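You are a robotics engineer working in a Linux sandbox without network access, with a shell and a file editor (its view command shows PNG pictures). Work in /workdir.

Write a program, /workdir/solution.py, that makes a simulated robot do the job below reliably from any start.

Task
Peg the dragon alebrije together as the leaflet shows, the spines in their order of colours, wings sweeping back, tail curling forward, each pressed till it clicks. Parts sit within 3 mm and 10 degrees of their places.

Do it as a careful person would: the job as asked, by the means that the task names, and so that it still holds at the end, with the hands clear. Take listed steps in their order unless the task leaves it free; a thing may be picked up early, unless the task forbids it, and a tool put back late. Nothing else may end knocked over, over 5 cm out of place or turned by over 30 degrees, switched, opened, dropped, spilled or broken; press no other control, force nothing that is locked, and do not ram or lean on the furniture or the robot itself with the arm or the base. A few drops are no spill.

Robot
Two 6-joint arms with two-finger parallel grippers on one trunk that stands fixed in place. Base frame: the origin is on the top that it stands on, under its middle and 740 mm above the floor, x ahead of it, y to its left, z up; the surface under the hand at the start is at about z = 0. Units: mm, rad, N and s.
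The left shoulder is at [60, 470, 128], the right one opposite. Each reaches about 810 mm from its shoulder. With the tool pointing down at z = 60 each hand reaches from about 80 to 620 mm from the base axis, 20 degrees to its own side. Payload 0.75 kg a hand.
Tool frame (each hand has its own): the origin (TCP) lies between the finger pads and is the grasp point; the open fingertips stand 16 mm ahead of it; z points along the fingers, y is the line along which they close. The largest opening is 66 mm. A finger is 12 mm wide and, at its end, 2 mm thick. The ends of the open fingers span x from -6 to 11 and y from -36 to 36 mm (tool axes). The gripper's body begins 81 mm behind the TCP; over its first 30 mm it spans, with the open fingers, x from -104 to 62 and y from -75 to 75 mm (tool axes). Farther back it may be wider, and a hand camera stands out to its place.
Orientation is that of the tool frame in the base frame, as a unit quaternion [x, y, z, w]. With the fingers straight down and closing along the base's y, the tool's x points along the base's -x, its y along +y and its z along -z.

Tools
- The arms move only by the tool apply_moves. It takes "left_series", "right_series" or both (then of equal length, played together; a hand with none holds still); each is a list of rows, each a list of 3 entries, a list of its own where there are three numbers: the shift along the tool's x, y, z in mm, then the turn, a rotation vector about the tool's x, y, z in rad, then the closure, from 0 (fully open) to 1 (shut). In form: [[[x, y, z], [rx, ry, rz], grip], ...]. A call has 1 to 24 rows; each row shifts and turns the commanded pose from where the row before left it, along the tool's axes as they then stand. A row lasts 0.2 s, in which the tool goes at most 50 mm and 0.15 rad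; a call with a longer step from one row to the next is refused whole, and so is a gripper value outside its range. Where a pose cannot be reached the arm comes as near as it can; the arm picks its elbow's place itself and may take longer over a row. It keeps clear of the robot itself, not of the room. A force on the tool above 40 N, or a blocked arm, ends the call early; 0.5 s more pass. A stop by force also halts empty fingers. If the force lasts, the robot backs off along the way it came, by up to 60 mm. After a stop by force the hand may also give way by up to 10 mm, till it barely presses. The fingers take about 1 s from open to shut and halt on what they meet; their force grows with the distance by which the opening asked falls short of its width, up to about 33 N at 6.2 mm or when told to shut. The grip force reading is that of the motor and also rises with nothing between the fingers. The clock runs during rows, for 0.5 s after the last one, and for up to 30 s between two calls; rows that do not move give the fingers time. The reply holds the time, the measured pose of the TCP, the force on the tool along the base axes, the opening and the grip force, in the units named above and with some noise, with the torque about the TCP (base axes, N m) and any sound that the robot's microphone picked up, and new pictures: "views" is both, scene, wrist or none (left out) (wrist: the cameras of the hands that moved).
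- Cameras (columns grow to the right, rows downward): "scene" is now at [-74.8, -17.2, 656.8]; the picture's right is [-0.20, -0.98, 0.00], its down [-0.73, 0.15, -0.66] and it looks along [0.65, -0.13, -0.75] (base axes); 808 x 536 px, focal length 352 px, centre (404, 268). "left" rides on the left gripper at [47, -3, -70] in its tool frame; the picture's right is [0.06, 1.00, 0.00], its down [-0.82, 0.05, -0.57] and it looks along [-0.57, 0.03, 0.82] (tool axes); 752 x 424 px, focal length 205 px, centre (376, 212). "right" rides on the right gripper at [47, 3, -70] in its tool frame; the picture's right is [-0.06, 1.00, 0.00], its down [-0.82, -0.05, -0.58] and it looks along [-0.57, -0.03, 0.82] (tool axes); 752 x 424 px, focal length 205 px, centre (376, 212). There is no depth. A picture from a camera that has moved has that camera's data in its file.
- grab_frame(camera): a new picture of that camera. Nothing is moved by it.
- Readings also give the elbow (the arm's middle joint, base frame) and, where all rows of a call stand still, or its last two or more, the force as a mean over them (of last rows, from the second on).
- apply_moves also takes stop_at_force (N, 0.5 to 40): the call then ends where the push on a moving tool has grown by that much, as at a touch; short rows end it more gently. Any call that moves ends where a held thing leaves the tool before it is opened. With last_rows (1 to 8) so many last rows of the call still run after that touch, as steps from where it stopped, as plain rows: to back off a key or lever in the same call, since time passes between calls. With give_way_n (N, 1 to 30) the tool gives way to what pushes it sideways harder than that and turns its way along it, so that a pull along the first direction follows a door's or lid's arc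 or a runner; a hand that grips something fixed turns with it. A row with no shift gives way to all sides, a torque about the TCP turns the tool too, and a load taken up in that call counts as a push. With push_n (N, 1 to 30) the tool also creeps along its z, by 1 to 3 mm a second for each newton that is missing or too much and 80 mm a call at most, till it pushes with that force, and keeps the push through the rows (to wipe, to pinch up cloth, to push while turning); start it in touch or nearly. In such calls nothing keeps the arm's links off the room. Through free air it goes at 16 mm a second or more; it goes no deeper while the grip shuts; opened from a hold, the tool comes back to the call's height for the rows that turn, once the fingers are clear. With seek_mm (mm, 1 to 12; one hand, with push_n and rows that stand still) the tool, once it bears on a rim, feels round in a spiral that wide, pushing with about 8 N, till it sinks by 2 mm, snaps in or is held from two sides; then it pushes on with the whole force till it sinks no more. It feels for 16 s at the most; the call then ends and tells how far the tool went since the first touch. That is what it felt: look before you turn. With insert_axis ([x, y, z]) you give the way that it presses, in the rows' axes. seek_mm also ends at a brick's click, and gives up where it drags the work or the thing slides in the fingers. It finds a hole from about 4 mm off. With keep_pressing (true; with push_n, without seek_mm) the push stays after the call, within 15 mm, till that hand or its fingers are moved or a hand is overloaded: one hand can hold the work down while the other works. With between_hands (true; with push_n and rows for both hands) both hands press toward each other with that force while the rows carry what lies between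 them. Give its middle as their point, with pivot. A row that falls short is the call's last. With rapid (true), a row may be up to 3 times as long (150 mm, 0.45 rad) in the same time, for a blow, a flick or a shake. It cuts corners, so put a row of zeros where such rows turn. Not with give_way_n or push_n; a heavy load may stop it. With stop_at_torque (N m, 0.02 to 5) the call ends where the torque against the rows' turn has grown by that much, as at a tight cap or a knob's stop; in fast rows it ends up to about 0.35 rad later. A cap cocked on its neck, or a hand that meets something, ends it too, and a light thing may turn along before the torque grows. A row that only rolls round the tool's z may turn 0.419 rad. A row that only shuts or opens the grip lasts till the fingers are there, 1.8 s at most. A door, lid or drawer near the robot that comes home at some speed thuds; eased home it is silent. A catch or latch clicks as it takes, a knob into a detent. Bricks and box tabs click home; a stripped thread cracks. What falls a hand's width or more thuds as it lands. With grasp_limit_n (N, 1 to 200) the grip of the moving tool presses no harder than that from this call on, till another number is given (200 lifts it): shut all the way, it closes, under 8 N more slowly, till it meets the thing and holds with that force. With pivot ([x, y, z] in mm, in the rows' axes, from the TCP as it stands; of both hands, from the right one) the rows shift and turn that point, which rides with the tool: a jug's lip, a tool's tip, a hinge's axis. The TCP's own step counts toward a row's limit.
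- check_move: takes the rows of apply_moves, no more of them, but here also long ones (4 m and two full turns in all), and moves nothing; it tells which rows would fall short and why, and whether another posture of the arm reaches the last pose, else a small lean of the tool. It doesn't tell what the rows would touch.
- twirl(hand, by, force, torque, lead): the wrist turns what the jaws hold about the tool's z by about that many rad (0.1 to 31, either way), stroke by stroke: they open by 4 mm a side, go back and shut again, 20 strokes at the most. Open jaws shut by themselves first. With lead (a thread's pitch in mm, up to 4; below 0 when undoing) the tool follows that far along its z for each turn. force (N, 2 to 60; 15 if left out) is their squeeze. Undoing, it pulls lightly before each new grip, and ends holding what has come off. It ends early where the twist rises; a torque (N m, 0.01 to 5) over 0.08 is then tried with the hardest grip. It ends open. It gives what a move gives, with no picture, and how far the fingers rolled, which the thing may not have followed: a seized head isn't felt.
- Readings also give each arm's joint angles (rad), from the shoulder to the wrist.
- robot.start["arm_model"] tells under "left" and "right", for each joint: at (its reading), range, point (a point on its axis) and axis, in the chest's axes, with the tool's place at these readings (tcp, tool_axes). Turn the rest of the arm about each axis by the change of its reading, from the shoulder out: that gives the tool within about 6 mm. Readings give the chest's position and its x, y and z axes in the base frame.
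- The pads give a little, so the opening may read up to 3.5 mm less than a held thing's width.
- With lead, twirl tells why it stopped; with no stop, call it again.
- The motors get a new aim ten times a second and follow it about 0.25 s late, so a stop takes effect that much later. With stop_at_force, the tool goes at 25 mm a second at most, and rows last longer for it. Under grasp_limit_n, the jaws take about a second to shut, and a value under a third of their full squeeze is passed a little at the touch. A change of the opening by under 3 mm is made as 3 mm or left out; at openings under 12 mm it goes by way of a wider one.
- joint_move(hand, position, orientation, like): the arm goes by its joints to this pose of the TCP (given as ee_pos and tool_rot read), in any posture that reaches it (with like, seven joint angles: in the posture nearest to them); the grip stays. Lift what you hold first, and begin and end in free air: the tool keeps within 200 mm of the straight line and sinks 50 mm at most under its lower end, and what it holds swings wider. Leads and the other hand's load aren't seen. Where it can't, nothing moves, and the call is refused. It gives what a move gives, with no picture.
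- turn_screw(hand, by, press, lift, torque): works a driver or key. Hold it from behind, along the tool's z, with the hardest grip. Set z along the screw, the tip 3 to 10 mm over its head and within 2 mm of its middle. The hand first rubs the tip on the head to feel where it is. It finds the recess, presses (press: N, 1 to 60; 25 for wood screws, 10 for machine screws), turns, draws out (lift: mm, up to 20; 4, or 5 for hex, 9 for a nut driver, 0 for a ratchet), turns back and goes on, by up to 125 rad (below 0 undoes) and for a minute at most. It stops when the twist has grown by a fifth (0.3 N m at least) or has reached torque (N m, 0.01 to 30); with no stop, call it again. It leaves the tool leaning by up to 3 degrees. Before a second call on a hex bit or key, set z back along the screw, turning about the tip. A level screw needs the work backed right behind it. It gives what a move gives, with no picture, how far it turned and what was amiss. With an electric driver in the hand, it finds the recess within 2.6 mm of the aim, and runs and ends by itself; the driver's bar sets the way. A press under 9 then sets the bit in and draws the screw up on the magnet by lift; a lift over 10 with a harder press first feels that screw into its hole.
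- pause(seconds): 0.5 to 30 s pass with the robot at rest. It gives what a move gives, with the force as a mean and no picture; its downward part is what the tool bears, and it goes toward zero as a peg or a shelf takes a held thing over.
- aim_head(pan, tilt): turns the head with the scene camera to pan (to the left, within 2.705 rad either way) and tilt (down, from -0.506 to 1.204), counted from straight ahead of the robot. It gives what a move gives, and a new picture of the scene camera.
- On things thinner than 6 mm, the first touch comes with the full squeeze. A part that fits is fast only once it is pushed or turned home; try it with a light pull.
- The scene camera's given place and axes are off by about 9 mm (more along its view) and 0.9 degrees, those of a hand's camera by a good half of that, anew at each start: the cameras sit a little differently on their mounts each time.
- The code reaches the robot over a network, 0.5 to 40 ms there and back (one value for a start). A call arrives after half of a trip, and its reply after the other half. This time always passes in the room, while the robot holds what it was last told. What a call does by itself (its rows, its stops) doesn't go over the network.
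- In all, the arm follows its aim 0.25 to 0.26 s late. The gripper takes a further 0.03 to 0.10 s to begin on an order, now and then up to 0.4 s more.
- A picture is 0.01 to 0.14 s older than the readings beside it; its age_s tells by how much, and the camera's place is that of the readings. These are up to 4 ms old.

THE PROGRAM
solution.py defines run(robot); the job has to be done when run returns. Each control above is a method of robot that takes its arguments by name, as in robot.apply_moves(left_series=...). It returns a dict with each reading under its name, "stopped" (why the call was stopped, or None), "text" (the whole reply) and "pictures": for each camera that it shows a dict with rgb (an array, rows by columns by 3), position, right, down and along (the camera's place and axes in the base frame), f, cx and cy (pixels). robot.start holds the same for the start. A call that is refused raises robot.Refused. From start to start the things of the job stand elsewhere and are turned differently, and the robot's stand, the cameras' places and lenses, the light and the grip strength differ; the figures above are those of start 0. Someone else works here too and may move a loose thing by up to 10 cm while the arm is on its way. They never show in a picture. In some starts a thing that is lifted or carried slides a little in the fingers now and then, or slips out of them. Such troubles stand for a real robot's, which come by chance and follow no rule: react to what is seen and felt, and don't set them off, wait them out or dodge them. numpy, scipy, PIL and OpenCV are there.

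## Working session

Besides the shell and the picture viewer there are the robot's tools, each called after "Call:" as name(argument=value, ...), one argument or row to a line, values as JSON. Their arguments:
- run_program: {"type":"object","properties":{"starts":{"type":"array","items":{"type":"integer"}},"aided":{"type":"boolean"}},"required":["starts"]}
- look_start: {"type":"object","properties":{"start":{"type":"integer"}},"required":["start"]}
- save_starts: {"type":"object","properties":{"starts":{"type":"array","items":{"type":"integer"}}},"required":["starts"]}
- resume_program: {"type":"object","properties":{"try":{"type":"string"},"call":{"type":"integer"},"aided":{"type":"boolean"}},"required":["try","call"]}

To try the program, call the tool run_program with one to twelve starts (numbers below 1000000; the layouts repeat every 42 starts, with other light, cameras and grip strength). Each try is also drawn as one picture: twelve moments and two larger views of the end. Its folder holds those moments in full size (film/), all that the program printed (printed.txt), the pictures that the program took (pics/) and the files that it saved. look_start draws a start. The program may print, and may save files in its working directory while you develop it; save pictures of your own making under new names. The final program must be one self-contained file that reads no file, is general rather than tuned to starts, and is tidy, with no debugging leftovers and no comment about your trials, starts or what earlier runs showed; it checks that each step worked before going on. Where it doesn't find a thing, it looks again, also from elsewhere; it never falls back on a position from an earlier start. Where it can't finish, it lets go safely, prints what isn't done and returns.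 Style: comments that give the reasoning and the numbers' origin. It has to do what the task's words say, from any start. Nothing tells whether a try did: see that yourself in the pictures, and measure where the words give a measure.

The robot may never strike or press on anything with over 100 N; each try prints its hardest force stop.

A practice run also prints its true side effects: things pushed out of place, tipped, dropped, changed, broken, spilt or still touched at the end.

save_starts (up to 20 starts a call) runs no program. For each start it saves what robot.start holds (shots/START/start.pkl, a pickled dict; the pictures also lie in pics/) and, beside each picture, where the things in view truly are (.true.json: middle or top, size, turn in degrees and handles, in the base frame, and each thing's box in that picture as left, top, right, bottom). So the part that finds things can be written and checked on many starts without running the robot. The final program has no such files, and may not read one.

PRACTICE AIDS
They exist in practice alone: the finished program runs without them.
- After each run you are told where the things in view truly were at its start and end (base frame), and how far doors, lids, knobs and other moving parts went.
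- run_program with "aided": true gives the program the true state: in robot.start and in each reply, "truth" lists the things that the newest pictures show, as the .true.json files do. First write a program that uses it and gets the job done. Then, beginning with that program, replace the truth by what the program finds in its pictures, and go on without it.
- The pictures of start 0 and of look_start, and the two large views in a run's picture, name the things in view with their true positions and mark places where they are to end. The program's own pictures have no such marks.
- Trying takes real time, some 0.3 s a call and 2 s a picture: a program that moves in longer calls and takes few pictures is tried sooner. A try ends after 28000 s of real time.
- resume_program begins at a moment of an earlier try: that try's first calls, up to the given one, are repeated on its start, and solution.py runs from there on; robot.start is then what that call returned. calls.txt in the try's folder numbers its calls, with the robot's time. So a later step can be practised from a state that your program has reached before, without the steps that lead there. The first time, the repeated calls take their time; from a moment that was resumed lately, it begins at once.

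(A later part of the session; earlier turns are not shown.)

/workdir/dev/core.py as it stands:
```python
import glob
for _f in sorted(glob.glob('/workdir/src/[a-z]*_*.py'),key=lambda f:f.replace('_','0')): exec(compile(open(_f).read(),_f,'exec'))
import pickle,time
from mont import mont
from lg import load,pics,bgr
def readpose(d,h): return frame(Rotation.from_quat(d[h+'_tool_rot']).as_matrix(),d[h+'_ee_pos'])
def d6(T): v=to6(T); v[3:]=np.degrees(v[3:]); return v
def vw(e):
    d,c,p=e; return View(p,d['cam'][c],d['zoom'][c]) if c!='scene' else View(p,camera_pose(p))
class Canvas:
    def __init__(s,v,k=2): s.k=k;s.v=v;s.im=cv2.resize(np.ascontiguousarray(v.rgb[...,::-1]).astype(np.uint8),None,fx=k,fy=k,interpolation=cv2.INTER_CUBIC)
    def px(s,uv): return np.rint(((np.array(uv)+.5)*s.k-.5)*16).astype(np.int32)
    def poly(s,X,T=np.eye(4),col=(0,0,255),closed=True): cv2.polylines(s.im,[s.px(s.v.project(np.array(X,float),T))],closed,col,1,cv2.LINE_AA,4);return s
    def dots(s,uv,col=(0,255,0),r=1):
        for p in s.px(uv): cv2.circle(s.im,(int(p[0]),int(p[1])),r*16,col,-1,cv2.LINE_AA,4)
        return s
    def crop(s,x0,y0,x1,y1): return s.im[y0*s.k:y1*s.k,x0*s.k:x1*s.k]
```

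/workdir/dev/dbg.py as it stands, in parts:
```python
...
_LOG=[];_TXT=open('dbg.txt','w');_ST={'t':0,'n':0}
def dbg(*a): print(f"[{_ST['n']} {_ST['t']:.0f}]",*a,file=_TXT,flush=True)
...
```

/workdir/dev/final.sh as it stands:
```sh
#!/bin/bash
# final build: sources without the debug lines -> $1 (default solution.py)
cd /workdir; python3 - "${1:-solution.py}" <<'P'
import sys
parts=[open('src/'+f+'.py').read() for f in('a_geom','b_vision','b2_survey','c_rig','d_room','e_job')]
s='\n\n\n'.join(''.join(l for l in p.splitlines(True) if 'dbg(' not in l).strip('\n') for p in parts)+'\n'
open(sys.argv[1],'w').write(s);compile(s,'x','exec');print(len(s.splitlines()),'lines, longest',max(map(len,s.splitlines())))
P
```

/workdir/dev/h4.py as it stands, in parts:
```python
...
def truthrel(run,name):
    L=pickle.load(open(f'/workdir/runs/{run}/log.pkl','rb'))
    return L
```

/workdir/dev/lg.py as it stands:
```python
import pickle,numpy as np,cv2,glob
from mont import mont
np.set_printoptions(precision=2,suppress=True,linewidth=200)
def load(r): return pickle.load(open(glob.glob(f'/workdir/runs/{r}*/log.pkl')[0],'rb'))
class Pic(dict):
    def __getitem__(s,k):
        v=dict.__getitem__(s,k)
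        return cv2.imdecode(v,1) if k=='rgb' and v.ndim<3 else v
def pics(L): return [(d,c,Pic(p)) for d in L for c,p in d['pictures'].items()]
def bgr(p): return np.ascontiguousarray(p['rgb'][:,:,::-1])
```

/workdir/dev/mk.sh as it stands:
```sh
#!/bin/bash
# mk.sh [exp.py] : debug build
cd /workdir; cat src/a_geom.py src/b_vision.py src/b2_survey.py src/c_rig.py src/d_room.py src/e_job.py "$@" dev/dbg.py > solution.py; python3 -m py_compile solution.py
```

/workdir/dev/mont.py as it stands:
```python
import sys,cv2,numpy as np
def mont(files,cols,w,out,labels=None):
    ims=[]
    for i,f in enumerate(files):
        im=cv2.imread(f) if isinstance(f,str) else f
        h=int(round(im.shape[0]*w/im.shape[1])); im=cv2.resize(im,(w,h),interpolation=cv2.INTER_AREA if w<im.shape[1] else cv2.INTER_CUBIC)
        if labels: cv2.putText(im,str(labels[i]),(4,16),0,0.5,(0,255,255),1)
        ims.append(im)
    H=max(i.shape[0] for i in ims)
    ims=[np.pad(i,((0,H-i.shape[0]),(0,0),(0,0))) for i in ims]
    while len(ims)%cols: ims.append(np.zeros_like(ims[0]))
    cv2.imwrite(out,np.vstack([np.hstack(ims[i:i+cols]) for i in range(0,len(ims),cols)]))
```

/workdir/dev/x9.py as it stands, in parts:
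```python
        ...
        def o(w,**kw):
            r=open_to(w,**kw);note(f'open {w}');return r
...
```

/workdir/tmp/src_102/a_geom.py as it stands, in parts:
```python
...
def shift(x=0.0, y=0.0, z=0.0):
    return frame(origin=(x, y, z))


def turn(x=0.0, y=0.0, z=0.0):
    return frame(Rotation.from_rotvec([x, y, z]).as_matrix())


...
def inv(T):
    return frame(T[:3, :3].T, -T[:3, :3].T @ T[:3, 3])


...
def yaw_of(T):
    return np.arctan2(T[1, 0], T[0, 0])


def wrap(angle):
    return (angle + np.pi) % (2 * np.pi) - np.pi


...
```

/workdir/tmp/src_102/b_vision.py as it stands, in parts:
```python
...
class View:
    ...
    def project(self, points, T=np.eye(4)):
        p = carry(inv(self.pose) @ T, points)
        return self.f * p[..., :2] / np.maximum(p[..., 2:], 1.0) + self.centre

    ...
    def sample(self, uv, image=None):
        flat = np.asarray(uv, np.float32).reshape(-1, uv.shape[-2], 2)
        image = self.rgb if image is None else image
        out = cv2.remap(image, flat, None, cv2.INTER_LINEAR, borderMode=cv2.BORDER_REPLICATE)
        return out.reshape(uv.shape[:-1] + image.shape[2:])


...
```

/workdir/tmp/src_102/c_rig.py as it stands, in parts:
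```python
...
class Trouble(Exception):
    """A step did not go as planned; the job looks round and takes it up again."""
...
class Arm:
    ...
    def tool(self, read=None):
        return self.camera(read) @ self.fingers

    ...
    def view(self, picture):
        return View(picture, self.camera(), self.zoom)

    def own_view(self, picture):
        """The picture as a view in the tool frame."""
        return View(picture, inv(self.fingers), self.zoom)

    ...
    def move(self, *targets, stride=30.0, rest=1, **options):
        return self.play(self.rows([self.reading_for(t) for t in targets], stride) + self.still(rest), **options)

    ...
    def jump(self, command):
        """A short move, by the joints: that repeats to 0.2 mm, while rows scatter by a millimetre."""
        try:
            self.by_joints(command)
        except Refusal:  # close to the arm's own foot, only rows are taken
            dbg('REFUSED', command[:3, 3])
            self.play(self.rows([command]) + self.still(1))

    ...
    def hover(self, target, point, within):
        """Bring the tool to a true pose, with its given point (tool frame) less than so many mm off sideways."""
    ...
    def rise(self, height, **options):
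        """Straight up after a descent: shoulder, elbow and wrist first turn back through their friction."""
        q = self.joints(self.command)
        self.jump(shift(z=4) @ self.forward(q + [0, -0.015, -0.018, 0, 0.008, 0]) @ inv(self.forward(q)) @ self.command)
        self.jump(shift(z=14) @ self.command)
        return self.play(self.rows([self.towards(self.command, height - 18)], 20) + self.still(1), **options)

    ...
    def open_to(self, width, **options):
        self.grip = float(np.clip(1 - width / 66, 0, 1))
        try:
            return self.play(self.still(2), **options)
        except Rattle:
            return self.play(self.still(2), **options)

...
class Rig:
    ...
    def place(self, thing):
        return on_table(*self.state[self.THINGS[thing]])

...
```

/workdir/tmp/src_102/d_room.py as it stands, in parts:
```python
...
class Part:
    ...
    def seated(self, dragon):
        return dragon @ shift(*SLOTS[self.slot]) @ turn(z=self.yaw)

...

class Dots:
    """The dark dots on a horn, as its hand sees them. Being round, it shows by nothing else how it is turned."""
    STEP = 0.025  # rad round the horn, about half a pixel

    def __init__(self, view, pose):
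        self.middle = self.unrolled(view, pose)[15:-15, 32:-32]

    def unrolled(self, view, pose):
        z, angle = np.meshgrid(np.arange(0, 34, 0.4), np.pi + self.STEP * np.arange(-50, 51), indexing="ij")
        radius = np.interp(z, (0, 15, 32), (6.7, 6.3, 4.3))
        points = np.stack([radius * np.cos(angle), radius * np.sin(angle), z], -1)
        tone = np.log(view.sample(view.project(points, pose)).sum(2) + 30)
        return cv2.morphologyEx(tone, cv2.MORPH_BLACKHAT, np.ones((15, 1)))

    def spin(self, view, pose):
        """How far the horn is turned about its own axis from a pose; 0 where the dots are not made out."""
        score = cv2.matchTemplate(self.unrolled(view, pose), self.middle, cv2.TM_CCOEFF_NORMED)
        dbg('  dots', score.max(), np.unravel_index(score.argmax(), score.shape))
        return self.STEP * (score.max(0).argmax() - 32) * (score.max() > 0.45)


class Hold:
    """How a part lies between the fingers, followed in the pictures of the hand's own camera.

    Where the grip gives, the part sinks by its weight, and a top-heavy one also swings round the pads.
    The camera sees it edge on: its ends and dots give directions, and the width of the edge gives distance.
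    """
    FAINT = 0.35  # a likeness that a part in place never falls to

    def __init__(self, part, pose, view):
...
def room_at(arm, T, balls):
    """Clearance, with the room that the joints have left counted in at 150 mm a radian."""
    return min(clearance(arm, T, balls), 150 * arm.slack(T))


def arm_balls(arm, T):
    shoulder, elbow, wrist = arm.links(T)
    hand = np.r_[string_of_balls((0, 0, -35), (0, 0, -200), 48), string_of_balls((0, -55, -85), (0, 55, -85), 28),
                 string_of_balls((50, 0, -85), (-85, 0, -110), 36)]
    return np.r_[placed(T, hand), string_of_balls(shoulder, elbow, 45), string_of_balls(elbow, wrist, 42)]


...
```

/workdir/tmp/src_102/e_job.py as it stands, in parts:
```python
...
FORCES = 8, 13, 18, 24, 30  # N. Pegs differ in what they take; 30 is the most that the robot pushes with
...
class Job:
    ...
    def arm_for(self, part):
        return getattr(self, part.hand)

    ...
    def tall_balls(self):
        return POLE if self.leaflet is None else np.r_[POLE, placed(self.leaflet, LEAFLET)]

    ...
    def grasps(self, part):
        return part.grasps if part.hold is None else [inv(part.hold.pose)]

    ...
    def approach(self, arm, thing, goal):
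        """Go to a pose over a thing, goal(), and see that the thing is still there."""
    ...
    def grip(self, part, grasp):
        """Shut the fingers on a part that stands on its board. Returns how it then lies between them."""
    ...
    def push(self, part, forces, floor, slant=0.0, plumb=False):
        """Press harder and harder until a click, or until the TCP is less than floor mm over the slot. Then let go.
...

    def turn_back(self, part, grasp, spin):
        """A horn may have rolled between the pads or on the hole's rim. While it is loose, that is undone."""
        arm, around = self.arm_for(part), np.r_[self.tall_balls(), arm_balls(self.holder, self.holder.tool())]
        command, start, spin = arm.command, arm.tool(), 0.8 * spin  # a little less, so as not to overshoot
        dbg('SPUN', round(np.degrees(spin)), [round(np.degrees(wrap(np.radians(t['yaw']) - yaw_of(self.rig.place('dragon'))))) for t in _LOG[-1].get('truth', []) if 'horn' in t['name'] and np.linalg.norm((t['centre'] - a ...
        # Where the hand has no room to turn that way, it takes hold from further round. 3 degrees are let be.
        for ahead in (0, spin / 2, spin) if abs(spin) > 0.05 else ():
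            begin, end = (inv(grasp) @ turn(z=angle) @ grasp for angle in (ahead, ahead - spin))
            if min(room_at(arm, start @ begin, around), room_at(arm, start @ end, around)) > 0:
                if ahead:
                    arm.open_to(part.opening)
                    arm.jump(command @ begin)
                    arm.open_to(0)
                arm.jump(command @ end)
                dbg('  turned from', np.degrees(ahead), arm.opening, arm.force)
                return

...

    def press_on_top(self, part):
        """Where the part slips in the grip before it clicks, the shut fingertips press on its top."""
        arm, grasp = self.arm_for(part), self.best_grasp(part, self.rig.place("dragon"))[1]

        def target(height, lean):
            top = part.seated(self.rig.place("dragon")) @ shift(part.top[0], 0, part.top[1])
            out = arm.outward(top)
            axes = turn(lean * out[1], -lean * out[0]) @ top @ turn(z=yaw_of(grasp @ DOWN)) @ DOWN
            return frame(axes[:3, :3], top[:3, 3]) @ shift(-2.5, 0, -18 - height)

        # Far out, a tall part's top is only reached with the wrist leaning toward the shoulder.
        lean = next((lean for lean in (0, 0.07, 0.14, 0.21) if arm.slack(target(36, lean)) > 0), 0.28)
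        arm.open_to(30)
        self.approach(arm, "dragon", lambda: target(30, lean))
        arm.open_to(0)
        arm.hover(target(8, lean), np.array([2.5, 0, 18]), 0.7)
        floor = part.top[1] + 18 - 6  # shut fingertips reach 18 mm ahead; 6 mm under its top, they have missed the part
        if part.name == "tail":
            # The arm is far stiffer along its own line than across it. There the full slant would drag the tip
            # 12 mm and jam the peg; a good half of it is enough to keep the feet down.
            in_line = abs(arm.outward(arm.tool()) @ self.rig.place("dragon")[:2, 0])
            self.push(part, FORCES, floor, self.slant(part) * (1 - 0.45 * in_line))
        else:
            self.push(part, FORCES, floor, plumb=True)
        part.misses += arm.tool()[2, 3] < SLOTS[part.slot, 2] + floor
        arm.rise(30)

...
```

```bash
cd /workdir && python3 - <<'P'
f='src/d_room.py';s=open(f).read()
old=s[s.index("class Dots:"):s.index("class Hold:")]
new='''class Dots:
    """The dark dots on a horn, as its hand sees them. Being round, it shows by nothing else how it is turned."""
    STEP = 0.025  # rad round the horn, about half a pixel

    def __init__(self, view, pose):
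        # The margins allow for 6 mm of height and 46 degrees of spin.
        self.middle = self.unrolled(view, pose)[15:-15, 32:-32]

    def unrolled(self, view, pose):
        z, angle = np.meshgrid(np.arange(0, 40, 0.4), np.pi + self.STEP * np.arange(-64, 65), indexing="ij")
        radius = np.interp(z, (0, 15, 32, 46), (6.7, 6.3, 4.3, 1.2))
        points = np.stack([radius * np.cos(angle), radius * np.sin(angle), z], -1)
        tone = np.log(view.sample(view.project(points, pose)).sum(2) + 30)
        # The root gives the faint dots their say, since the two darkest ones look alike.
        return np.sqrt(cv2.morphologyEx(tone, cv2.MORPH_BLACKHAT, np.ones((15, 1))))

    def spin(self, view, pose):
        """How far the horn is turned about its own axis from a pose; 0 where the dots are not made out."""
        score = cv2.matchTemplate(self.unrolled(view, pose), self.middle, cv2.TM_CCOEFF_NORMED)
        dbg('  dots', score.max(), np.unravel_index(score.argmax(), score.shape))
        return self.STEP * (score.max(0).argmax() - 32) * (score.max() > 0.5)


'''
s=s.replace(old,new);open(f,'w').write(s)
f='src/e_job.py';s=open(f).read()
old=s[s.index("    def turn_back(self"):s.index("    def press_on_top(self")]
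new='''    def take_horn(self, part, height):
        """Shut the fingers on a horn that stands in its hole, so much above its first grip. Returns the view of it."""
        arm = self.arm_for(part)
        target = shift(z=height) @ part.seated(self.rig.place("dragon")) @ part.grasps[0]
        arm.hover(target, np.array([2.5, 0, 16]), 0.9)
        picture = arm.open_to(0, look=True)["pictures"][arm.name]
        dbg('horn', height, arm.opening, arm.force)
        if arm.opening < 2:
            part.misses += 1
            raise Trouble("the horn is not between the fingers")
        return arm.own_view(picture)

    def turn_horn(self, part, angle):
        """Turn a gripped horn about its axis. Where the hand has no room that way, it takes hold from further back."""
        arm, grasp = self.arm_for(part), part.grasps[0]
        command, start = arm.command, arm.tool()
        around = np.r_[self.tall_balls(), arm_balls(self.holder, self.holder.tool())]
        for back in (0, angle / 2, angle):
            begin, end = (inv(grasp) @ turn(z=a) @ grasp for a in (-back, angle - back))
            if min(room_at(arm, start @ begin, around), room_at(arm, start @ end, around)) > 0:
                if back:
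                    arm.open_to(part.opening)
                    arm.jump(command @ begin)
                    arm.open_to(0)
                arm.jump(command @ end)
                dbg('  turned from', np.degrees(back), arm.opening, arm.force)
                return

    def turn_back(self, part):
        """A horn may have rolled between the pads or on dropping into its hole. While it is loose, that is undone."""
        for _ in range(3):
            try:
                # The same grip as on the board shows the dots to about a degree. Unclicked, it stands 1.5 mm high.
                spin = part.dots.spin(self.take_horn(part, 1.5), inv(part.grasps[0]))
                dbg('SPUN', round(np.degrees(spin)), [round(np.degrees(wrap(np.radians(t['yaw']) - yaw_of(self.rig.place('dragon'))))) for t in _LOG[-1].get('truth', []) if 'horn' in t['name'] and np.linalg.norm((t['centre'] - self.right.tool()[:3, 3])[:2]) < 12])
                if abs(spin) < 0.06:
                    return
                self.turn_horn(part, -np.clip(spin, -0.5, 0.5))  # further round, a finger nears the other horn
            finally:
                self.arm_for(part).open_to(part.opening)

    def press_on_cone(self, part):
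        """A horn's point is too small to press on. Fingers that shut on its steep upper part wedge there instead."""
        arm = self.arm_for(part)

        def target(height):
            return shift(z=height) @ part.seated(self.rig.place("dragon")) @ part.grasps[0]

        arm.open_to(part.opening)
        self.approach(arm, "dragon", lambda: target(70))
        arm.move(target(36), stride=20)
        self.turn_back(part)
        self.take_horn(part, 26)
        self.push(part, FORCES, 34)
        arm.rise(50)

'''
s=s.replace(old,new);open(f,'w').write(s)
P
sed -i 's/\[:3\]$/[:2]/' dev/r8.py; grep -n "todo=" dev/r8.py; bash dev/mk.sh dev/r8.py && echo built
```

```text
16:    todo=[p for p in job.parts if p.state!='home'][:2]
built
```

Call:
resume_program(
  try="067_start1044",
  call=298,
  aided=true,
)

```text
start 1044: the program ran to its end; ended at 626 s after 139 calls; force stops 0; side effects: none; picture: runs/105_start1044/film.png
truly, at the start (base frame, mm): dragon body middle [239.0, -75.0, 62.0], turned -4.0 degrees; red spine middle [504.0, 242.0, 28.0], turned -120.0 degrees; orange spine middle [439.0, 251.0, 31.0], turned -120.0 degrees; yellow spine middle [453.0, 156.0, 34.0], turned -120.0 degrees; green spine middle [389.0, 164.0, 35.0], turned -120.0 degrees; blue spine middle [465.0, 294.0, 34.0], turned -120.0 degrees; purple spine middle [478.0, 199.0, 31.0], turned -120.0 degrees; pink spine middle [414.0, 207.0, 28.0], turned -120.0 degrees; white horn middle [270.0, -496.0, 34.0], turned -76.0 degrees; yellow ear middle [246.0, -399.0, 39.0], turned -76.0 degrees; orange wing middle [292.0, -420.0, 56.0], turned -76.0 degrees; white horn middle [282.0, -544.0, 34.0], turned -76.0 degrees; yellow ear middle [258.0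, -447.0, 39.0], turned -76.0 degrees; orange wing middle [331.0, -411.0, 56.0], turned -76.0 degrees; green tail middle [343.0, -521.0, 63.0], turned -76.0 degrees; leaflet middle [593.0, -156.0, 133.0], turned -83.0 degrees
truly, at the end (base frame, mm): dragon body middle [228.0, -3.0, 62.0], turned 33.0 degrees; red spine middle [196.0, -23.0, 96.0], turned 32.0 degrees; orange spine middle [217.0, -10.0, 101.0], turned 32.0 degrees; yellow spine middle [237.0, 3.0, 104.0], turned 33.0 degrees; green spine middle [258.0, 16.0, 105.0], turned 33.0 degrees; blue spine middle [279.0, 30.0, 103.0], turned 33.0 degrees; purple spine middle [299.0, 43.0, 99.0], turned 33.0 degrees; pink spine middle [320.0, 56.0, 94.0], turned 33.0 degrees; white horn middle [118.0, -57.0, 137.0], turned 30.0 degrees; yellow ear middle [247.0, -399.0, 39.0], turned -75.0 degrees; orange wing middle [294.0, -420.0, 56.0], turned -75.0 degrees; white horn middle [132.0, -80.0, 137.0], turned 32.0 degrees; yellow ear middle [260.0, -448.0, 39.0], turned -75.0 degrees; orange wing middle [332.0, -410.0, 56.0], turned -75.0 degrees; green tail middle [346.0, -520.0, 63.0], turned -75.0 degrees; wing drying board middle [300.0, -463.0, 9.0], turned -75.0 degrees
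067_start1044 [('horn', 'home'), ('horn', 'home')]
```

```bash
cd /workdir && grep -E "=====|SPUN|dots|turned|horn [0-9]|TROUBLE|press|hover|Trace|Error" runs/105_start1044/dbg.txt | cut -c1-150
```

```text
[298 0] ===== horn board
[298 0] room horn 26
[306 473]   hover [[1.2, 1.7, -3.0], [0.0, -0.6, 0.8]] [0.2  0.36 0.02]
[313 482]   hover [[0.0, -0.2, 1.5]] [ 0.18  0.21 -0.1 ]
[328 501]   hover [[-0.2, 0.9, 1.8], [-0.1, -0.8, -2.2], [0.3, 0.7, 1.4], [0.3, -0.5, -0.7]] [-0.01 -0.26  0.02]
[342 515]   hover [[-0.5, -0.4, -2.0]] [-0.34  0.08 -0.22]
[343 516] horn 1.5 11.3 [0.49 0.71 3.91]
[343 516]   dots 0.798774 (np.int64(13), np.int64(55))
[343 516] SPUN 33 [32]
[344 517]   turned from 0.0 11.3 [-0.1 -4.5  2.6]
[351 523]   hover [[2.1, -0.1, 0.2], [-1.1, -0.2, 0.3], [-0.6, 0.1, 1.0]] [ 0.32 -0.15  0.03]
[352 525] horn 1.5 11.0 [-0.05 -2.53  1.78]
[352 525]   dots 0.9224056 (np.int64(21), np.int64(36))
[352 525] SPUN 6 [3]
[353 526]   turned from 0.0 11.0 [1.7 1.4 2.8]
[358 530]   hover [[1.1, -0.2, 3.4], [-0.6, -0.2, 0.7]] [ 0.47 -0.09  0.14]
[359 531] horn 1.5 11.0 [0.77 3.77 1.55]
[359 531]   dots 0.94682467 (np.int64(20), np.int64(31))
[359 531] SPUN -1 [-1]
[364 536]   hover [[0.4, -0.4, 4.2], [0.3, 0.0, -0.5]] [ 0.62 -0.    0.13]
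[365 537] horn 26 7.7 [ 1.69 10.48  2.34]
[366 539]   press 8 0.3 [1.49 7.35 8.87] 7.7 False
[367 540]   press 13 1.0 [ 1.3   2.87 14.13] 7.7 False
[372 545] ===== horn board
[372 545] room horn 30
[378 556]   hover [[0.0, 0.3, 0.1]] [ 0.02 -0.1   0.17]
[392 575]   hover [[0.2, -0.5, -1.5], [0.4, -0.5, -0.1], [0.2, -0.5, -0.2]] [-0.51  0.04 -0.16]
[411 592]   hover [[1.6, -0.5, -3.8], [-1.2, -0.1, -1.2], [-0.3, -0.3, 0.1]] [ 0.14 -0.03  0.13]
[412 593] horn 1.5 11.0 [0.23 0.75 4.34]
[412 593]   dots 0.93677944 (np.int64(18), np.int64(35))
[412 593] SPUN 4 [3]
[413 594]   turned from 0.0 11.0 [2.3 4.9 9.8]
[416 596]   hover [[0.3, -0.3, 0.6]] [ 0.19 -0.18  0.13]
[417 598] horn 1.5 11.0 [0.14 0.4  4.41]
[417 598]   dots 0.9183928 (np.int64(17), np.int64(32))
[417 598] SPUN 0 [0]
[422 602]   hover [[0.1, 0.4, 7.1], [-0.5, -0.2, 0.1]] [ 0.05  0.07 -0.  ]
[423 603] horn 26 7.4 [1.86 8.81 1.4 ]
[424 605]   press 8 0.3 [1.61 6.22 8.96] 7.4 False
[425 607]   press 13 0.7 [ 0.69  3.05 14.29] 7.4 False
[426 608]   press 18 2.1 [ 0.61 -0.22 19.88] 7.7 False
```

```bash
cd /workdir && bash dev/mk.sh && echo built
```

```text
built
```

Call:
run_program(
  starts=[1077,1086,1074,1083,1049],
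  aided=true,
)

```text
start 1077: the program ran to its end; ended at 984 s after 687 calls; force stops 0; side effects: none; picture: runs/106_start1077/film.png
truly, at the start (base frame, mm): dragon body middle [280.0, -50.0, 62.0], turned -102.0 degrees; red spine middle [300.0, 339.0, 28.0], turned -118.0 degrees; orange spine middle [235.0, 344.0, 31.0], turned -118.0 degrees; yellow spine middle [253.0, 250.0, 34.0], turned -118.0 degrees; green spine middle [189.0, 256.0, 35.0], turned -118.0 degrees; blue spine middle [259.0, 389.0, 34.0], turned -118.0 degrees; purple spine middle [277.0, 294.0, 31.0], turned -118.0 degrees; pink spine middle [212.0, 300.0, 28.0], turned -118.0 degrees; white horn middle [302.0, -434.0, 34.0], turned -58.0 degrees; yellow ear middle [249.0, -349.0, 39.0], turned -58.0 degrees; orange wing middle [300.0, -355.0, 56.0], turned -58.0 degrees; white horn middle [329.0, -476.0, 34.0], turned -58.0 degrees; yellow ear middle [276.0, -391.0, 39.0], turned -58.0 degrees; orange wing middle [334.0, -334.0, 56.0], turned -58.0 degrees; green tail middle [380.0, -435.0, 63.0], turned -58.0 degrees; wing drying board middle [319.0, -394.0, 9.0], turned -58.0 degrees
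truly, at the end (base frame, mm): dragon body middle [133.0, -106.0, 62.0], turned 70.0 degrees; red spine middle [120.0, -141.0, 96.0], turned 70.0 degrees; orange spine middle [129.0, -118.0, 101.0], turned 70.0 degrees; yellow spine middle [137.0, -95.0, 104.0], turned 70.0 degrees; green spine middle [146.0, -72.0, 105.0], turned 69.0 degrees; blue spine middle [154.0, -49.0, 103.0], turned 70.0 degrees; purple spine middle [162.0, -26.0, 99.0], turned 70.0 degrees; pink spine middle [171.0, -3.0, 94.0], turned 70.0 degrees; white horn middle [79.0, -216.0, 137.0], turned 74.0 degrees; yellow ear middle [85.0, -180.0, 145.0], turned 70.0 degrees; orange wing middle [166.0, -100.0, 125.0], turned 70.0 degrees; white horn middle [104.0, -225.0, 137.0], turned 63.0 degrees; yellow ear middle [123.0, -193.0, 145.0], turned 70.0 degrees; orange wing middle [112.0, -81.0, 125.0], turned 70.0 degrees; green tail middle [186.0, 39.0, 124.0], turned 70.0 degrees; wing drying board middle [324.0, -392.0, 9.0], turned -58.0 degrees
All parts have clicked home.

start 1086: the program ran to its end; ended at 872 s after 613 calls; force stops 0; side effects: none; picture: runs/106_start1086/film.png
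truly, at the start (base frame, mm): dragon body middle [239.0, -75.0, 62.0], turned -4.0 degrees; red spine middle [504.0, 242.0, 28.0], turned -120.0 degrees; orange spine middle [439.0, 251.0, 31.0], turned -120.0 degrees; yellow spine middle [453.0, 156.0, 34.0], turned -120.0 degrees; green spine middle [389.0, 164.0, 35.0], turned -120.0 degrees; blue spine middle [465.0, 294.0, 34.0], turned -120.0 degrees; purple spine middle [478.0, 199.0, 31.0], turned -120.0 degrees; pink spine middle [414.0, 207.0, 28.0], turned -120.0 degrees; white horn middle [270.0, -496.0, 34.0], turned -76.0 degrees; yellow ear middle [246.0, -399.0, 39.0], turned -76.0 degrees; orange wing middle [292.0, -420.0, 56.0], turned -76.0 degrees; white horn middle [282.0, -544.0, 34.0], turned -76.0 degrees; yellow ear middle [258.0, -447.0, 39.0], turned -76.0 degrees; orange wing middle [331.0, -411.0, 56.0], turned -76.0 degrees; green tail middle [343.0, -521.0, 63.0], turned -76.0 degrees; wing drying board middle [298.0, -463.0, 9.0], turned -76.0 degrees
truly, at the end (base frame, mm): dragon body middle [117.0, -116.0, 62.0], turned 64.0 degrees; red spine middle [101.0, -150.0, 96.0], turned 64.0 degrees; orange spine middle [112.0, -128.0, 101.0], turned 64.0 degrees; yellow spine middle [122.0, -106.0, 104.0], turned 64.0 degrees; green spine middle [133.0, -84.0, 105.0], turned 64.0 degrees; blue spine middle [144.0, -62.0, 103.0], turned 64.0 degrees; purple spine middle [154.0, -40.0, 99.0], turned 65.0 degrees; pink spine middle [165.0, -18.0, 94.0], turned 64.0 degrees; white horn middle [52.0, -220.0, 137.0], turned 62.0 degrees; yellow ear middle [62.0, -185.0, 145.0], turned 64.0 degrees; orange wing middle [151.0, -114.0, 125.0], turned 64.0 degrees; white horn middle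 [77.0, -232.0, 137.0], turned 66.0 degrees; yellow ear middle [98.0, -202.0, 145.0], turned 64.0 degrees; orange wing middle [99.0, -89.0, 125.0], turned 64.0 degrees; green tail middle [185.0, 23.0, 124.0], turned 64.0 degrees; wing drying board middle [307.0, -459.0, 9.0], turned -77.0 degrees
All parts have clicked home.

start 1074: the program ran to its end; ended at 858 s after 589 calls; force stops 0; side effects: none; picture: runs/106_start1074/film.png
truly, at the start (base frame, mm): dragon body middle [220.0, -119.0, 62.0], turned 123.0 degrees; red spine middle [278.0, 292.0, 28.0], turned -85.0 degrees; orange spine middle [220.0, 262.0, 31.0], turned -85.0 degrees; yellow spine middle [287.0, 193.0, 34.0], turned -85.0 degrees; green spine middle [229.0, 162.0, 35.0], turned -85.0 degrees; blue spine middle [216.0, 312.0, 34.0], turned -85.0 degrees; purple spine middle [282.0, 242.0, 31.0], turned -85.0 degrees; pink spine middle [225.0, 212.0, 28.0], turned -85.0 degrees; white horn middle [310.0, -462.0, 34.0], turned -94.0 degrees; yellow ear middle [318.0, -363.0, 39.0], turned -94.0 degrees; orange wing middle [355.0, -398.0, 56.0], turned -94.0 degrees; white horn middle [307.0, -512.0, 34.0], turned -94.0 degrees; yellow ear middle [314.0, -413.0, 39.0], turned -94.0 degrees; orange wing middle [395.0, -401.0, 56.0], turned -94.0 degrees; green tail middle [372.0, -509.0, 63.0], turned -94.0 degrees; wing drying board middle [347.0, -440.0, 9.0], turned -94.0 degrees
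truly, at the end (base frame, mm): dragon body middle [175.0, -118.0, 62.0], turned 106.0 degrees; red spine middle [185.0, -154.0, 96.0], turned 105.0 degrees; orange spine middle [178.0, -131.0, 101.0], turned 106.0 degrees; yellow spine middle [172.0, -107.0, 104.0], turned 106.0 degrees; green spine middle [165.0, -83.0, 105.0], turned 105.0 degrees; blue spine middle [158.0, -60.0, 103.0], turned 106.0 degrees; purple spine middle [152.0, -36.0, 99.0], turned 105.0 degrees; pink spine middle [145.0, -13.0, 94.0], turned 105.0 degrees; white horn middle [195.0, -239.0, 137.0], turned 110.0 degrees; yellow ear middle [179.0, -206.0, 145.0], turned 106.0 degrees; orange wing middle [198.0, -94.0, 125.0], turned 106.0 degrees; white horn middle [221.0, -231.0, 137.0], turned 107.0 degrees; yellow ear middle [217.0, -195.0, 145.0], turned 106.0 degrees; orange wing middle [142.0, -110.0, 125.0], turned 106.0 degrees; green tail middle [133.0, 31.0, 124.0], turned 106.0 degrees; wing drying board middle [349.0, -437.0, 9.0], turned -94.0 degrees
All parts have clicked home.

start 1083: the program ran to its end; ended at 817 s after 555 calls; force stops 0; side effects: none; picture: runs/106_start1083/film.png
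truly, at the start (base frame, mm): dragon body middle [203.0, -15.0, 62.0], turned 66.0 degrees; red spine middle [382.0, 375.0, 28.0], turned -114.0 degrees; orange spine middle [317.0, 376.0, 31.0], turned -114.0 degrees; yellow spine middle [341.0, 283.0, 34.0], turned -114.0 degrees; green spine middle [276.0, 284.0, 35.0], turned -114.0 degrees; blue spine middle [337.0, 421.0, 34.0], turned -114.0 degrees; purple spine middle [362.0, 329.0, 31.0], turned -114.0 degrees; pink spine middle [297.0, 330.0, 28.0], turned -114.0 degrees; white horn middle [197.0, -360.0, 34.0], turned -67.0 degrees; yellow ear middle [159.0, -268.0, 39.0], turned -67.0 degrees; orange wing middle [208.0, -282.0, 56.0], turned -67.0 degrees; white horn middle [217.0, -406.0, 34.0], turned -67.0 degrees; yellow ear middle [178.0, -314.0, 39.0], turned -67.0 degrees; orange wing middle [245.0, -267.0, 56.0], turned -67.0 degrees; green tail middle [274.0, -374.0, 63.0], turned -67.0 degrees; wing drying board middle [220.0, -324.0, 9.0], turned -67.0 degrees
truly, at the end (base frame, mm): dragon body middle [144.0, -115.0, 62.0], turned 55.0 degrees; red spine middle [122.0, -146.0, 96.0], turned 55.0 degrees; orange spine middle [136.0, -126.0, 101.0], turned 55.0 degrees; yellow spine middle [150.0, -106.0, 104.0], turned 55.0 degrees; green spine middle [164.0, -86.0, 105.0], turned 55.0 degrees; blue spine middle [178.0, -66.0, 103.0], turned 55.0 degrees; purple spine middle [193.0, -46.0, 99.0], turned 55.0 degrees; pink spine middle [207.0, -26.0, 94.0], turned 55.0 degrees; white horn middle [63.0, -207.0, 137.0], turned 50.0 degrees; yellow ear middle [78.0, -174.0, 145.0], turned 55.0 degrees; orange wing middle [177.0, -118.0, 125.0], turned 55.0 degrees; white horn middle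 [85.0, -222.0, 137.0], turned 49.0 degrees; yellow ear middle [111.0, -197.0, 145.0], turned 55.0 degrees; orange wing middle [129.0, -85.0, 125.0], turned 55.0 degrees; green tail middle [233.0, 11.0, 124.0], turned 55.0 degrees; spine drying board middle [340.0, 338.0, 9.0], turned -113.0 degrees
All parts have clicked home.

start 1049: the program ran to its end; ended at 1018 s after 689 calls; force stops 0; side effects: none; picture: runs/106_start1049/film.png
truly, at the start (base frame, mm): dragon body middle [221.0, -112.0, 62.0], turned -69.0 degrees; red spine middle [411.0, 265.0, 28.0], turned -103.0 degrees; orange spine middle [347.0, 254.0, 31.0], turned -103.0 degrees; yellow spine middle [389.0, 168.0, 34.0], turned -103.0 degrees; green spine middle [325.0, 157.0, 35.0], turned -103.0 degrees; blue spine middle [358.0, 303.0, 34.0], turned -103.0 degrees; purple spine middle [400.0, 216.0, 31.0], turned -103.0 degrees; pink spine middle [336.0, 205.0, 28.0], turned -103.0 degrees; white horn middle [273.0, -438.0, 34.0], turned -115.0 degrees; yellow ear middle [316.0, -348.0, 39.0], turned -115.0 degrees; orange wing middle [338.0, -394.0, 56.0], turned -115.0 degrees; white horn middle [252.0, -483.0, 34.0], turned -115.0 degrees; yellow ear middle [294.0, -393.0, 39.0], turned -115.0 degrees; orange wing middle [374.0, -411.0, 56.0], turned -115.0 degrees; green tail middle [314.0, -504.0, 63.0], turned -115.0 degrees; wing drying board middle [315.0, -431.0, 9.0], turned -115.0 degrees
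truly, at the end (base frame, mm): dragon body middle [127.0, -100.0, 62.0], turned 54.0 degrees; red spine middle [105.0, -131.0, 96.0], turned 54.0 degrees; orange spine middle [120.0, -111.0, 101.0], turned 54.0 degrees; yellow spine middle [134.0, -91.0, 104.0], turned 54.0 degrees; green spine middle [148.0, -71.0, 105.0], turned 54.0 degrees; blue spine middle [163.0, -51.0, 103.0], turned 54.0 degrees; purple spine middle [177.0, -31.0, 99.0], turned 55.0 degrees; pink spine middle [192.0, -12.0, 94.0], turned 54.0 degrees; white horn middle [45.0, -191.0, 137.0], turned 54.0 degrees; yellow ear middle [61.0, -158.0, 145.0], turned 54.0 degrees; orange wing middle [160.0, -104.0, 125.0], turned 54.0 degrees; white horn middle [67.0, -206.0, 137.0], turned 59.0 degrees; yellow ear middle [93.0, -181.0, 145.0], turned 54.0 degrees; orange wing middle [114.0, -70.0, 125.0], turned 54.0 degrees; green tail middle [218.0, 25.0, 124.0], turned 54.0 degrees; wing drying board middle [317.0, -430.0, 9.0], turned -116.0 degrees
red spine: something is in the left hand's way
All parts have clicked home.
```

```bash
cd /workdir && for f in runs/106_*/dbg.txt; do echo $f $(grep -E "SPUN|turned from|TROUBLE|Trace" $f | cut -d']' -f2- | sed 's/turned from \([-0-9.]*\).*/t\1/' | cut -c1-60 | tr '\n' ';'); done
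```

```text
runs/106_start1049/dbg.txt TROUBLE something is in the left hand's way; SPUN 3 [0]; SPUN -9 [-10]; t0.0; SPUN -6 [-7]; t0.0; SPUN -4 [-4]; t0.0;
runs/106_start1074/dbg.txt SPUN 10 [9]; t0.0; SPUN 1 [0]; SPUN 1 [-1];
runs/106_start1077/dbg.txt SPUN 16 [17]; t0.0; SPUN 0 [2]; SPUN -3 [-3];
runs/106_start1083/dbg.txt SPUN -7 [-8]; t0.0; SPUN -1 [-2]; SPUN -1 [-1];
runs/106_start1086/dbg.txt SPUN 19 [18]; t0.0; SPUN 0 [0]; SPUN 1 [2];
```

```bash
cd /workdir/dev && python3 - <<'P'
from core import *
for run in ('106_start1083','106_start1049','106_start1077'):
    L=pickle.load(open(f'/workdir/runs/{run}/log.pkl','rb'));print(run);o=[]
    for d in L:
        if not d.get('truth') or 'right' not in d['pictures']: continue
        hs=[t for t in d['truth'] if 'horn' in t['name'] and 130<t['centre'][2]<141];b=[t for t in d['truth'] if 'body' in t['name']]
        if hs and b: o.append(f"{d['n']}:w{d['right_grip_width']:.0f}"+str([(round(np.degrees(wrap(np.radians(t['yaw']-b[0]['yaw'])))),t['tilt'],int(t['centre'][2])) for t in hs]).replace(' ',''))
    print(' '.join(o[:13]))
P
cd ..; grep -A28 "SPUN -9" runs/106_start1049/dbg.txt | grep -v PIC | cut -c1-130; grep -B8 TROUBLE runs/106_start1049/dbg.txt | cut -c1-160
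```

```text
106_start1083
306:w26[(-8,0,138)] 310:w11[(-8,1,138)] 315:w11[(-2,1,138)] 323:w7[(-3,2,138)] 334:w26[(-5,0,137)] 336:w26[(-5,0,137)] 339:w11[(-5,0,137)] 342:w11[(-5,0,137)] 344:w11[(-5,0,137)] 346:w11[(-5,0,137)] 360:w26[(-5,0,137),(0,0,138)] 364:w11[(-5,0,137),(-1,1,138)] 370:w8[(-5,0,137),(-2,1,138)]
106_start1049
403:w26[(0,0,138)] 411:w11[(0,1,138)] 417:w7[(0,1,138)] 427:w26[(-1,0,137)] 429:w26[(-1,0,137)] 432:w11[(-1,0,137)] 435:w11[(-1,0,137)] 437:w11[(-1,0,137)] 439:w11[(-1,0,137)] 453:w26[(-1,0,137),(-10,0,138)] 461:w11[(-1,0,137),(-10,1,138)] 472:w11[(-1,0,137),(-7,1,138)] 479:w11[(0,0,137),(-3,1,138)]
106_start1077
385:w26[(18,0,138)] 395:w11[(18,1,138)] 402:w11[(3,0,138)] 406:w7[(3,0,138)] 417:w26[(4,0,137)] 419:w26[(4,0,137)] 424:w11[(4,0,137)] 427:w11[(4,0,137)] 429:w11[(4,0,137)] 431:w11[(4,0,137)] 448:w26[(4,0,137),(-3,0,138)] 454:w11[(4,0,137),(-3,0,138)] 462:w8[(4,0,137),(-3,1,138)]
[461 706] SPUN -9 [-10]
[462 707]   turned from 0.0 11.1 [0.7 1.2 7.4]
[471 714]   hover [[0.9, 0.8, 1.2], [-0.7, -0.9, -2.1], [0.6, 0.8, 2.1], [-0.3, -0.9, -1.5]] [-0.13 -0.02 -0.09]
[472 716] horn 1.5 11.1 [0.33 1.36 4.39]
[472 716]   dots 0.8336824 (np.int64(11), np.int64(28))
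[472 716] SPUN -6 [-7]
[473 716]   turned from 0.0 11.1 [-0.5 -0.4  5.4]
[478 721]   hover [[-1.0, 1.0, 0.6], [0.1, -0.3, -0.2]] [ 0.32 -0.17 -0.18]
[479 722] horn 1.5 11.1 [0.29 1.55 4.6 ]
[479 722]   dots 0.86546046 (np.int64(15), np.int64(29))
[479 722] SPUN -4 [-4]
[480 723]   turned from 0.0 11.1 [0.  2.8 7.6]
[485 727]   hover [[0.4, -0.3, 8.0], [-0.4, 0.3, 0.6]] [ 0.23 -0.07 -0.14]
[486 728] horn 26 8.1 [ 2.19 12.11  2.29]
[487 730]   press 8 0.2 [1.67 7.71 8.5 ] 8.1 False
[488 732]   press 13 0.4 [ 1.25  3.84 15.06] 8.1 False
[489 734]   press 18 0.6 [ 1.03 -0.15 20.55] 8.1 False
[490 736] REPLY None ['heard: snap']
[490 736]   press 24 3.4 [ 0.55 -2.66 25.46] 8.8 False
[495 740] ===== ear board
[495 740] room ear 18
[496 741]   travel right [ 296.14 -386.45  165.49] room 73 0
[497 746] right right board innov [ 0.38 -0.08  0.18  0.07 -0.05  0.21] True -> [ 317.69 -430.07 -114.69]
[499 748] right right board innov [ 0.1   0.02  0.06  0.06 -0.   -0.12] True -> [ 317.67 -430.09 -114.71]
[83 189] right dragon innov [ 4.69 -1.55 -0.04 -0.01  0.   -0.62] True -> [256.61 -17.25   8.38]
[83 189] slid off by [1.46 1.04 0.   0.   0.   0.04]
[83 189] room red spine -30
[83 189] SLIDE left 132.0 [2] [231.8  -13.93] 23.381163397357838
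[83 189]   travel right [ 291.12 -467.56  297.87] room 83 0
[85 198]   travel left [386.56  -1.32 113.44] room 72 0
[87 205] PIC 22 left
[87 205] left dragon innov [ 0.29 -1.34 -1.41  0.07 -0.   -0.07] True -> [256.88 -17.92   8.17]
[90 209] TROUBLE something is in the left hand's way
```

```bash
cd /workdir && bash dev/final.sh && grep -c -E "dbg|_LOG|truth" solution.py; cp solution.py tmp/solution_107.py; rm -rf tmp/src_107; cp -r src tmp/src_107; python3 - <<'P'
import ast,re
s=open('/workdir/solution.py').read();t=ast.parse(s)
names=[n.name for n in ast.walk(t) if isinstance(n,(ast.FunctionDef,ast.ClassDef))]+[x.id for n in t.body if isinstance(n,ast.Assign) for x in n.targets if isinstance(x,ast.Name)]
print('used once only:',[n for n in names if len(re.findall(r'\b'+n+r'\b',s))<2])
P
```

```text
2277 lines, longest 120
0
used once only: ['run']
```

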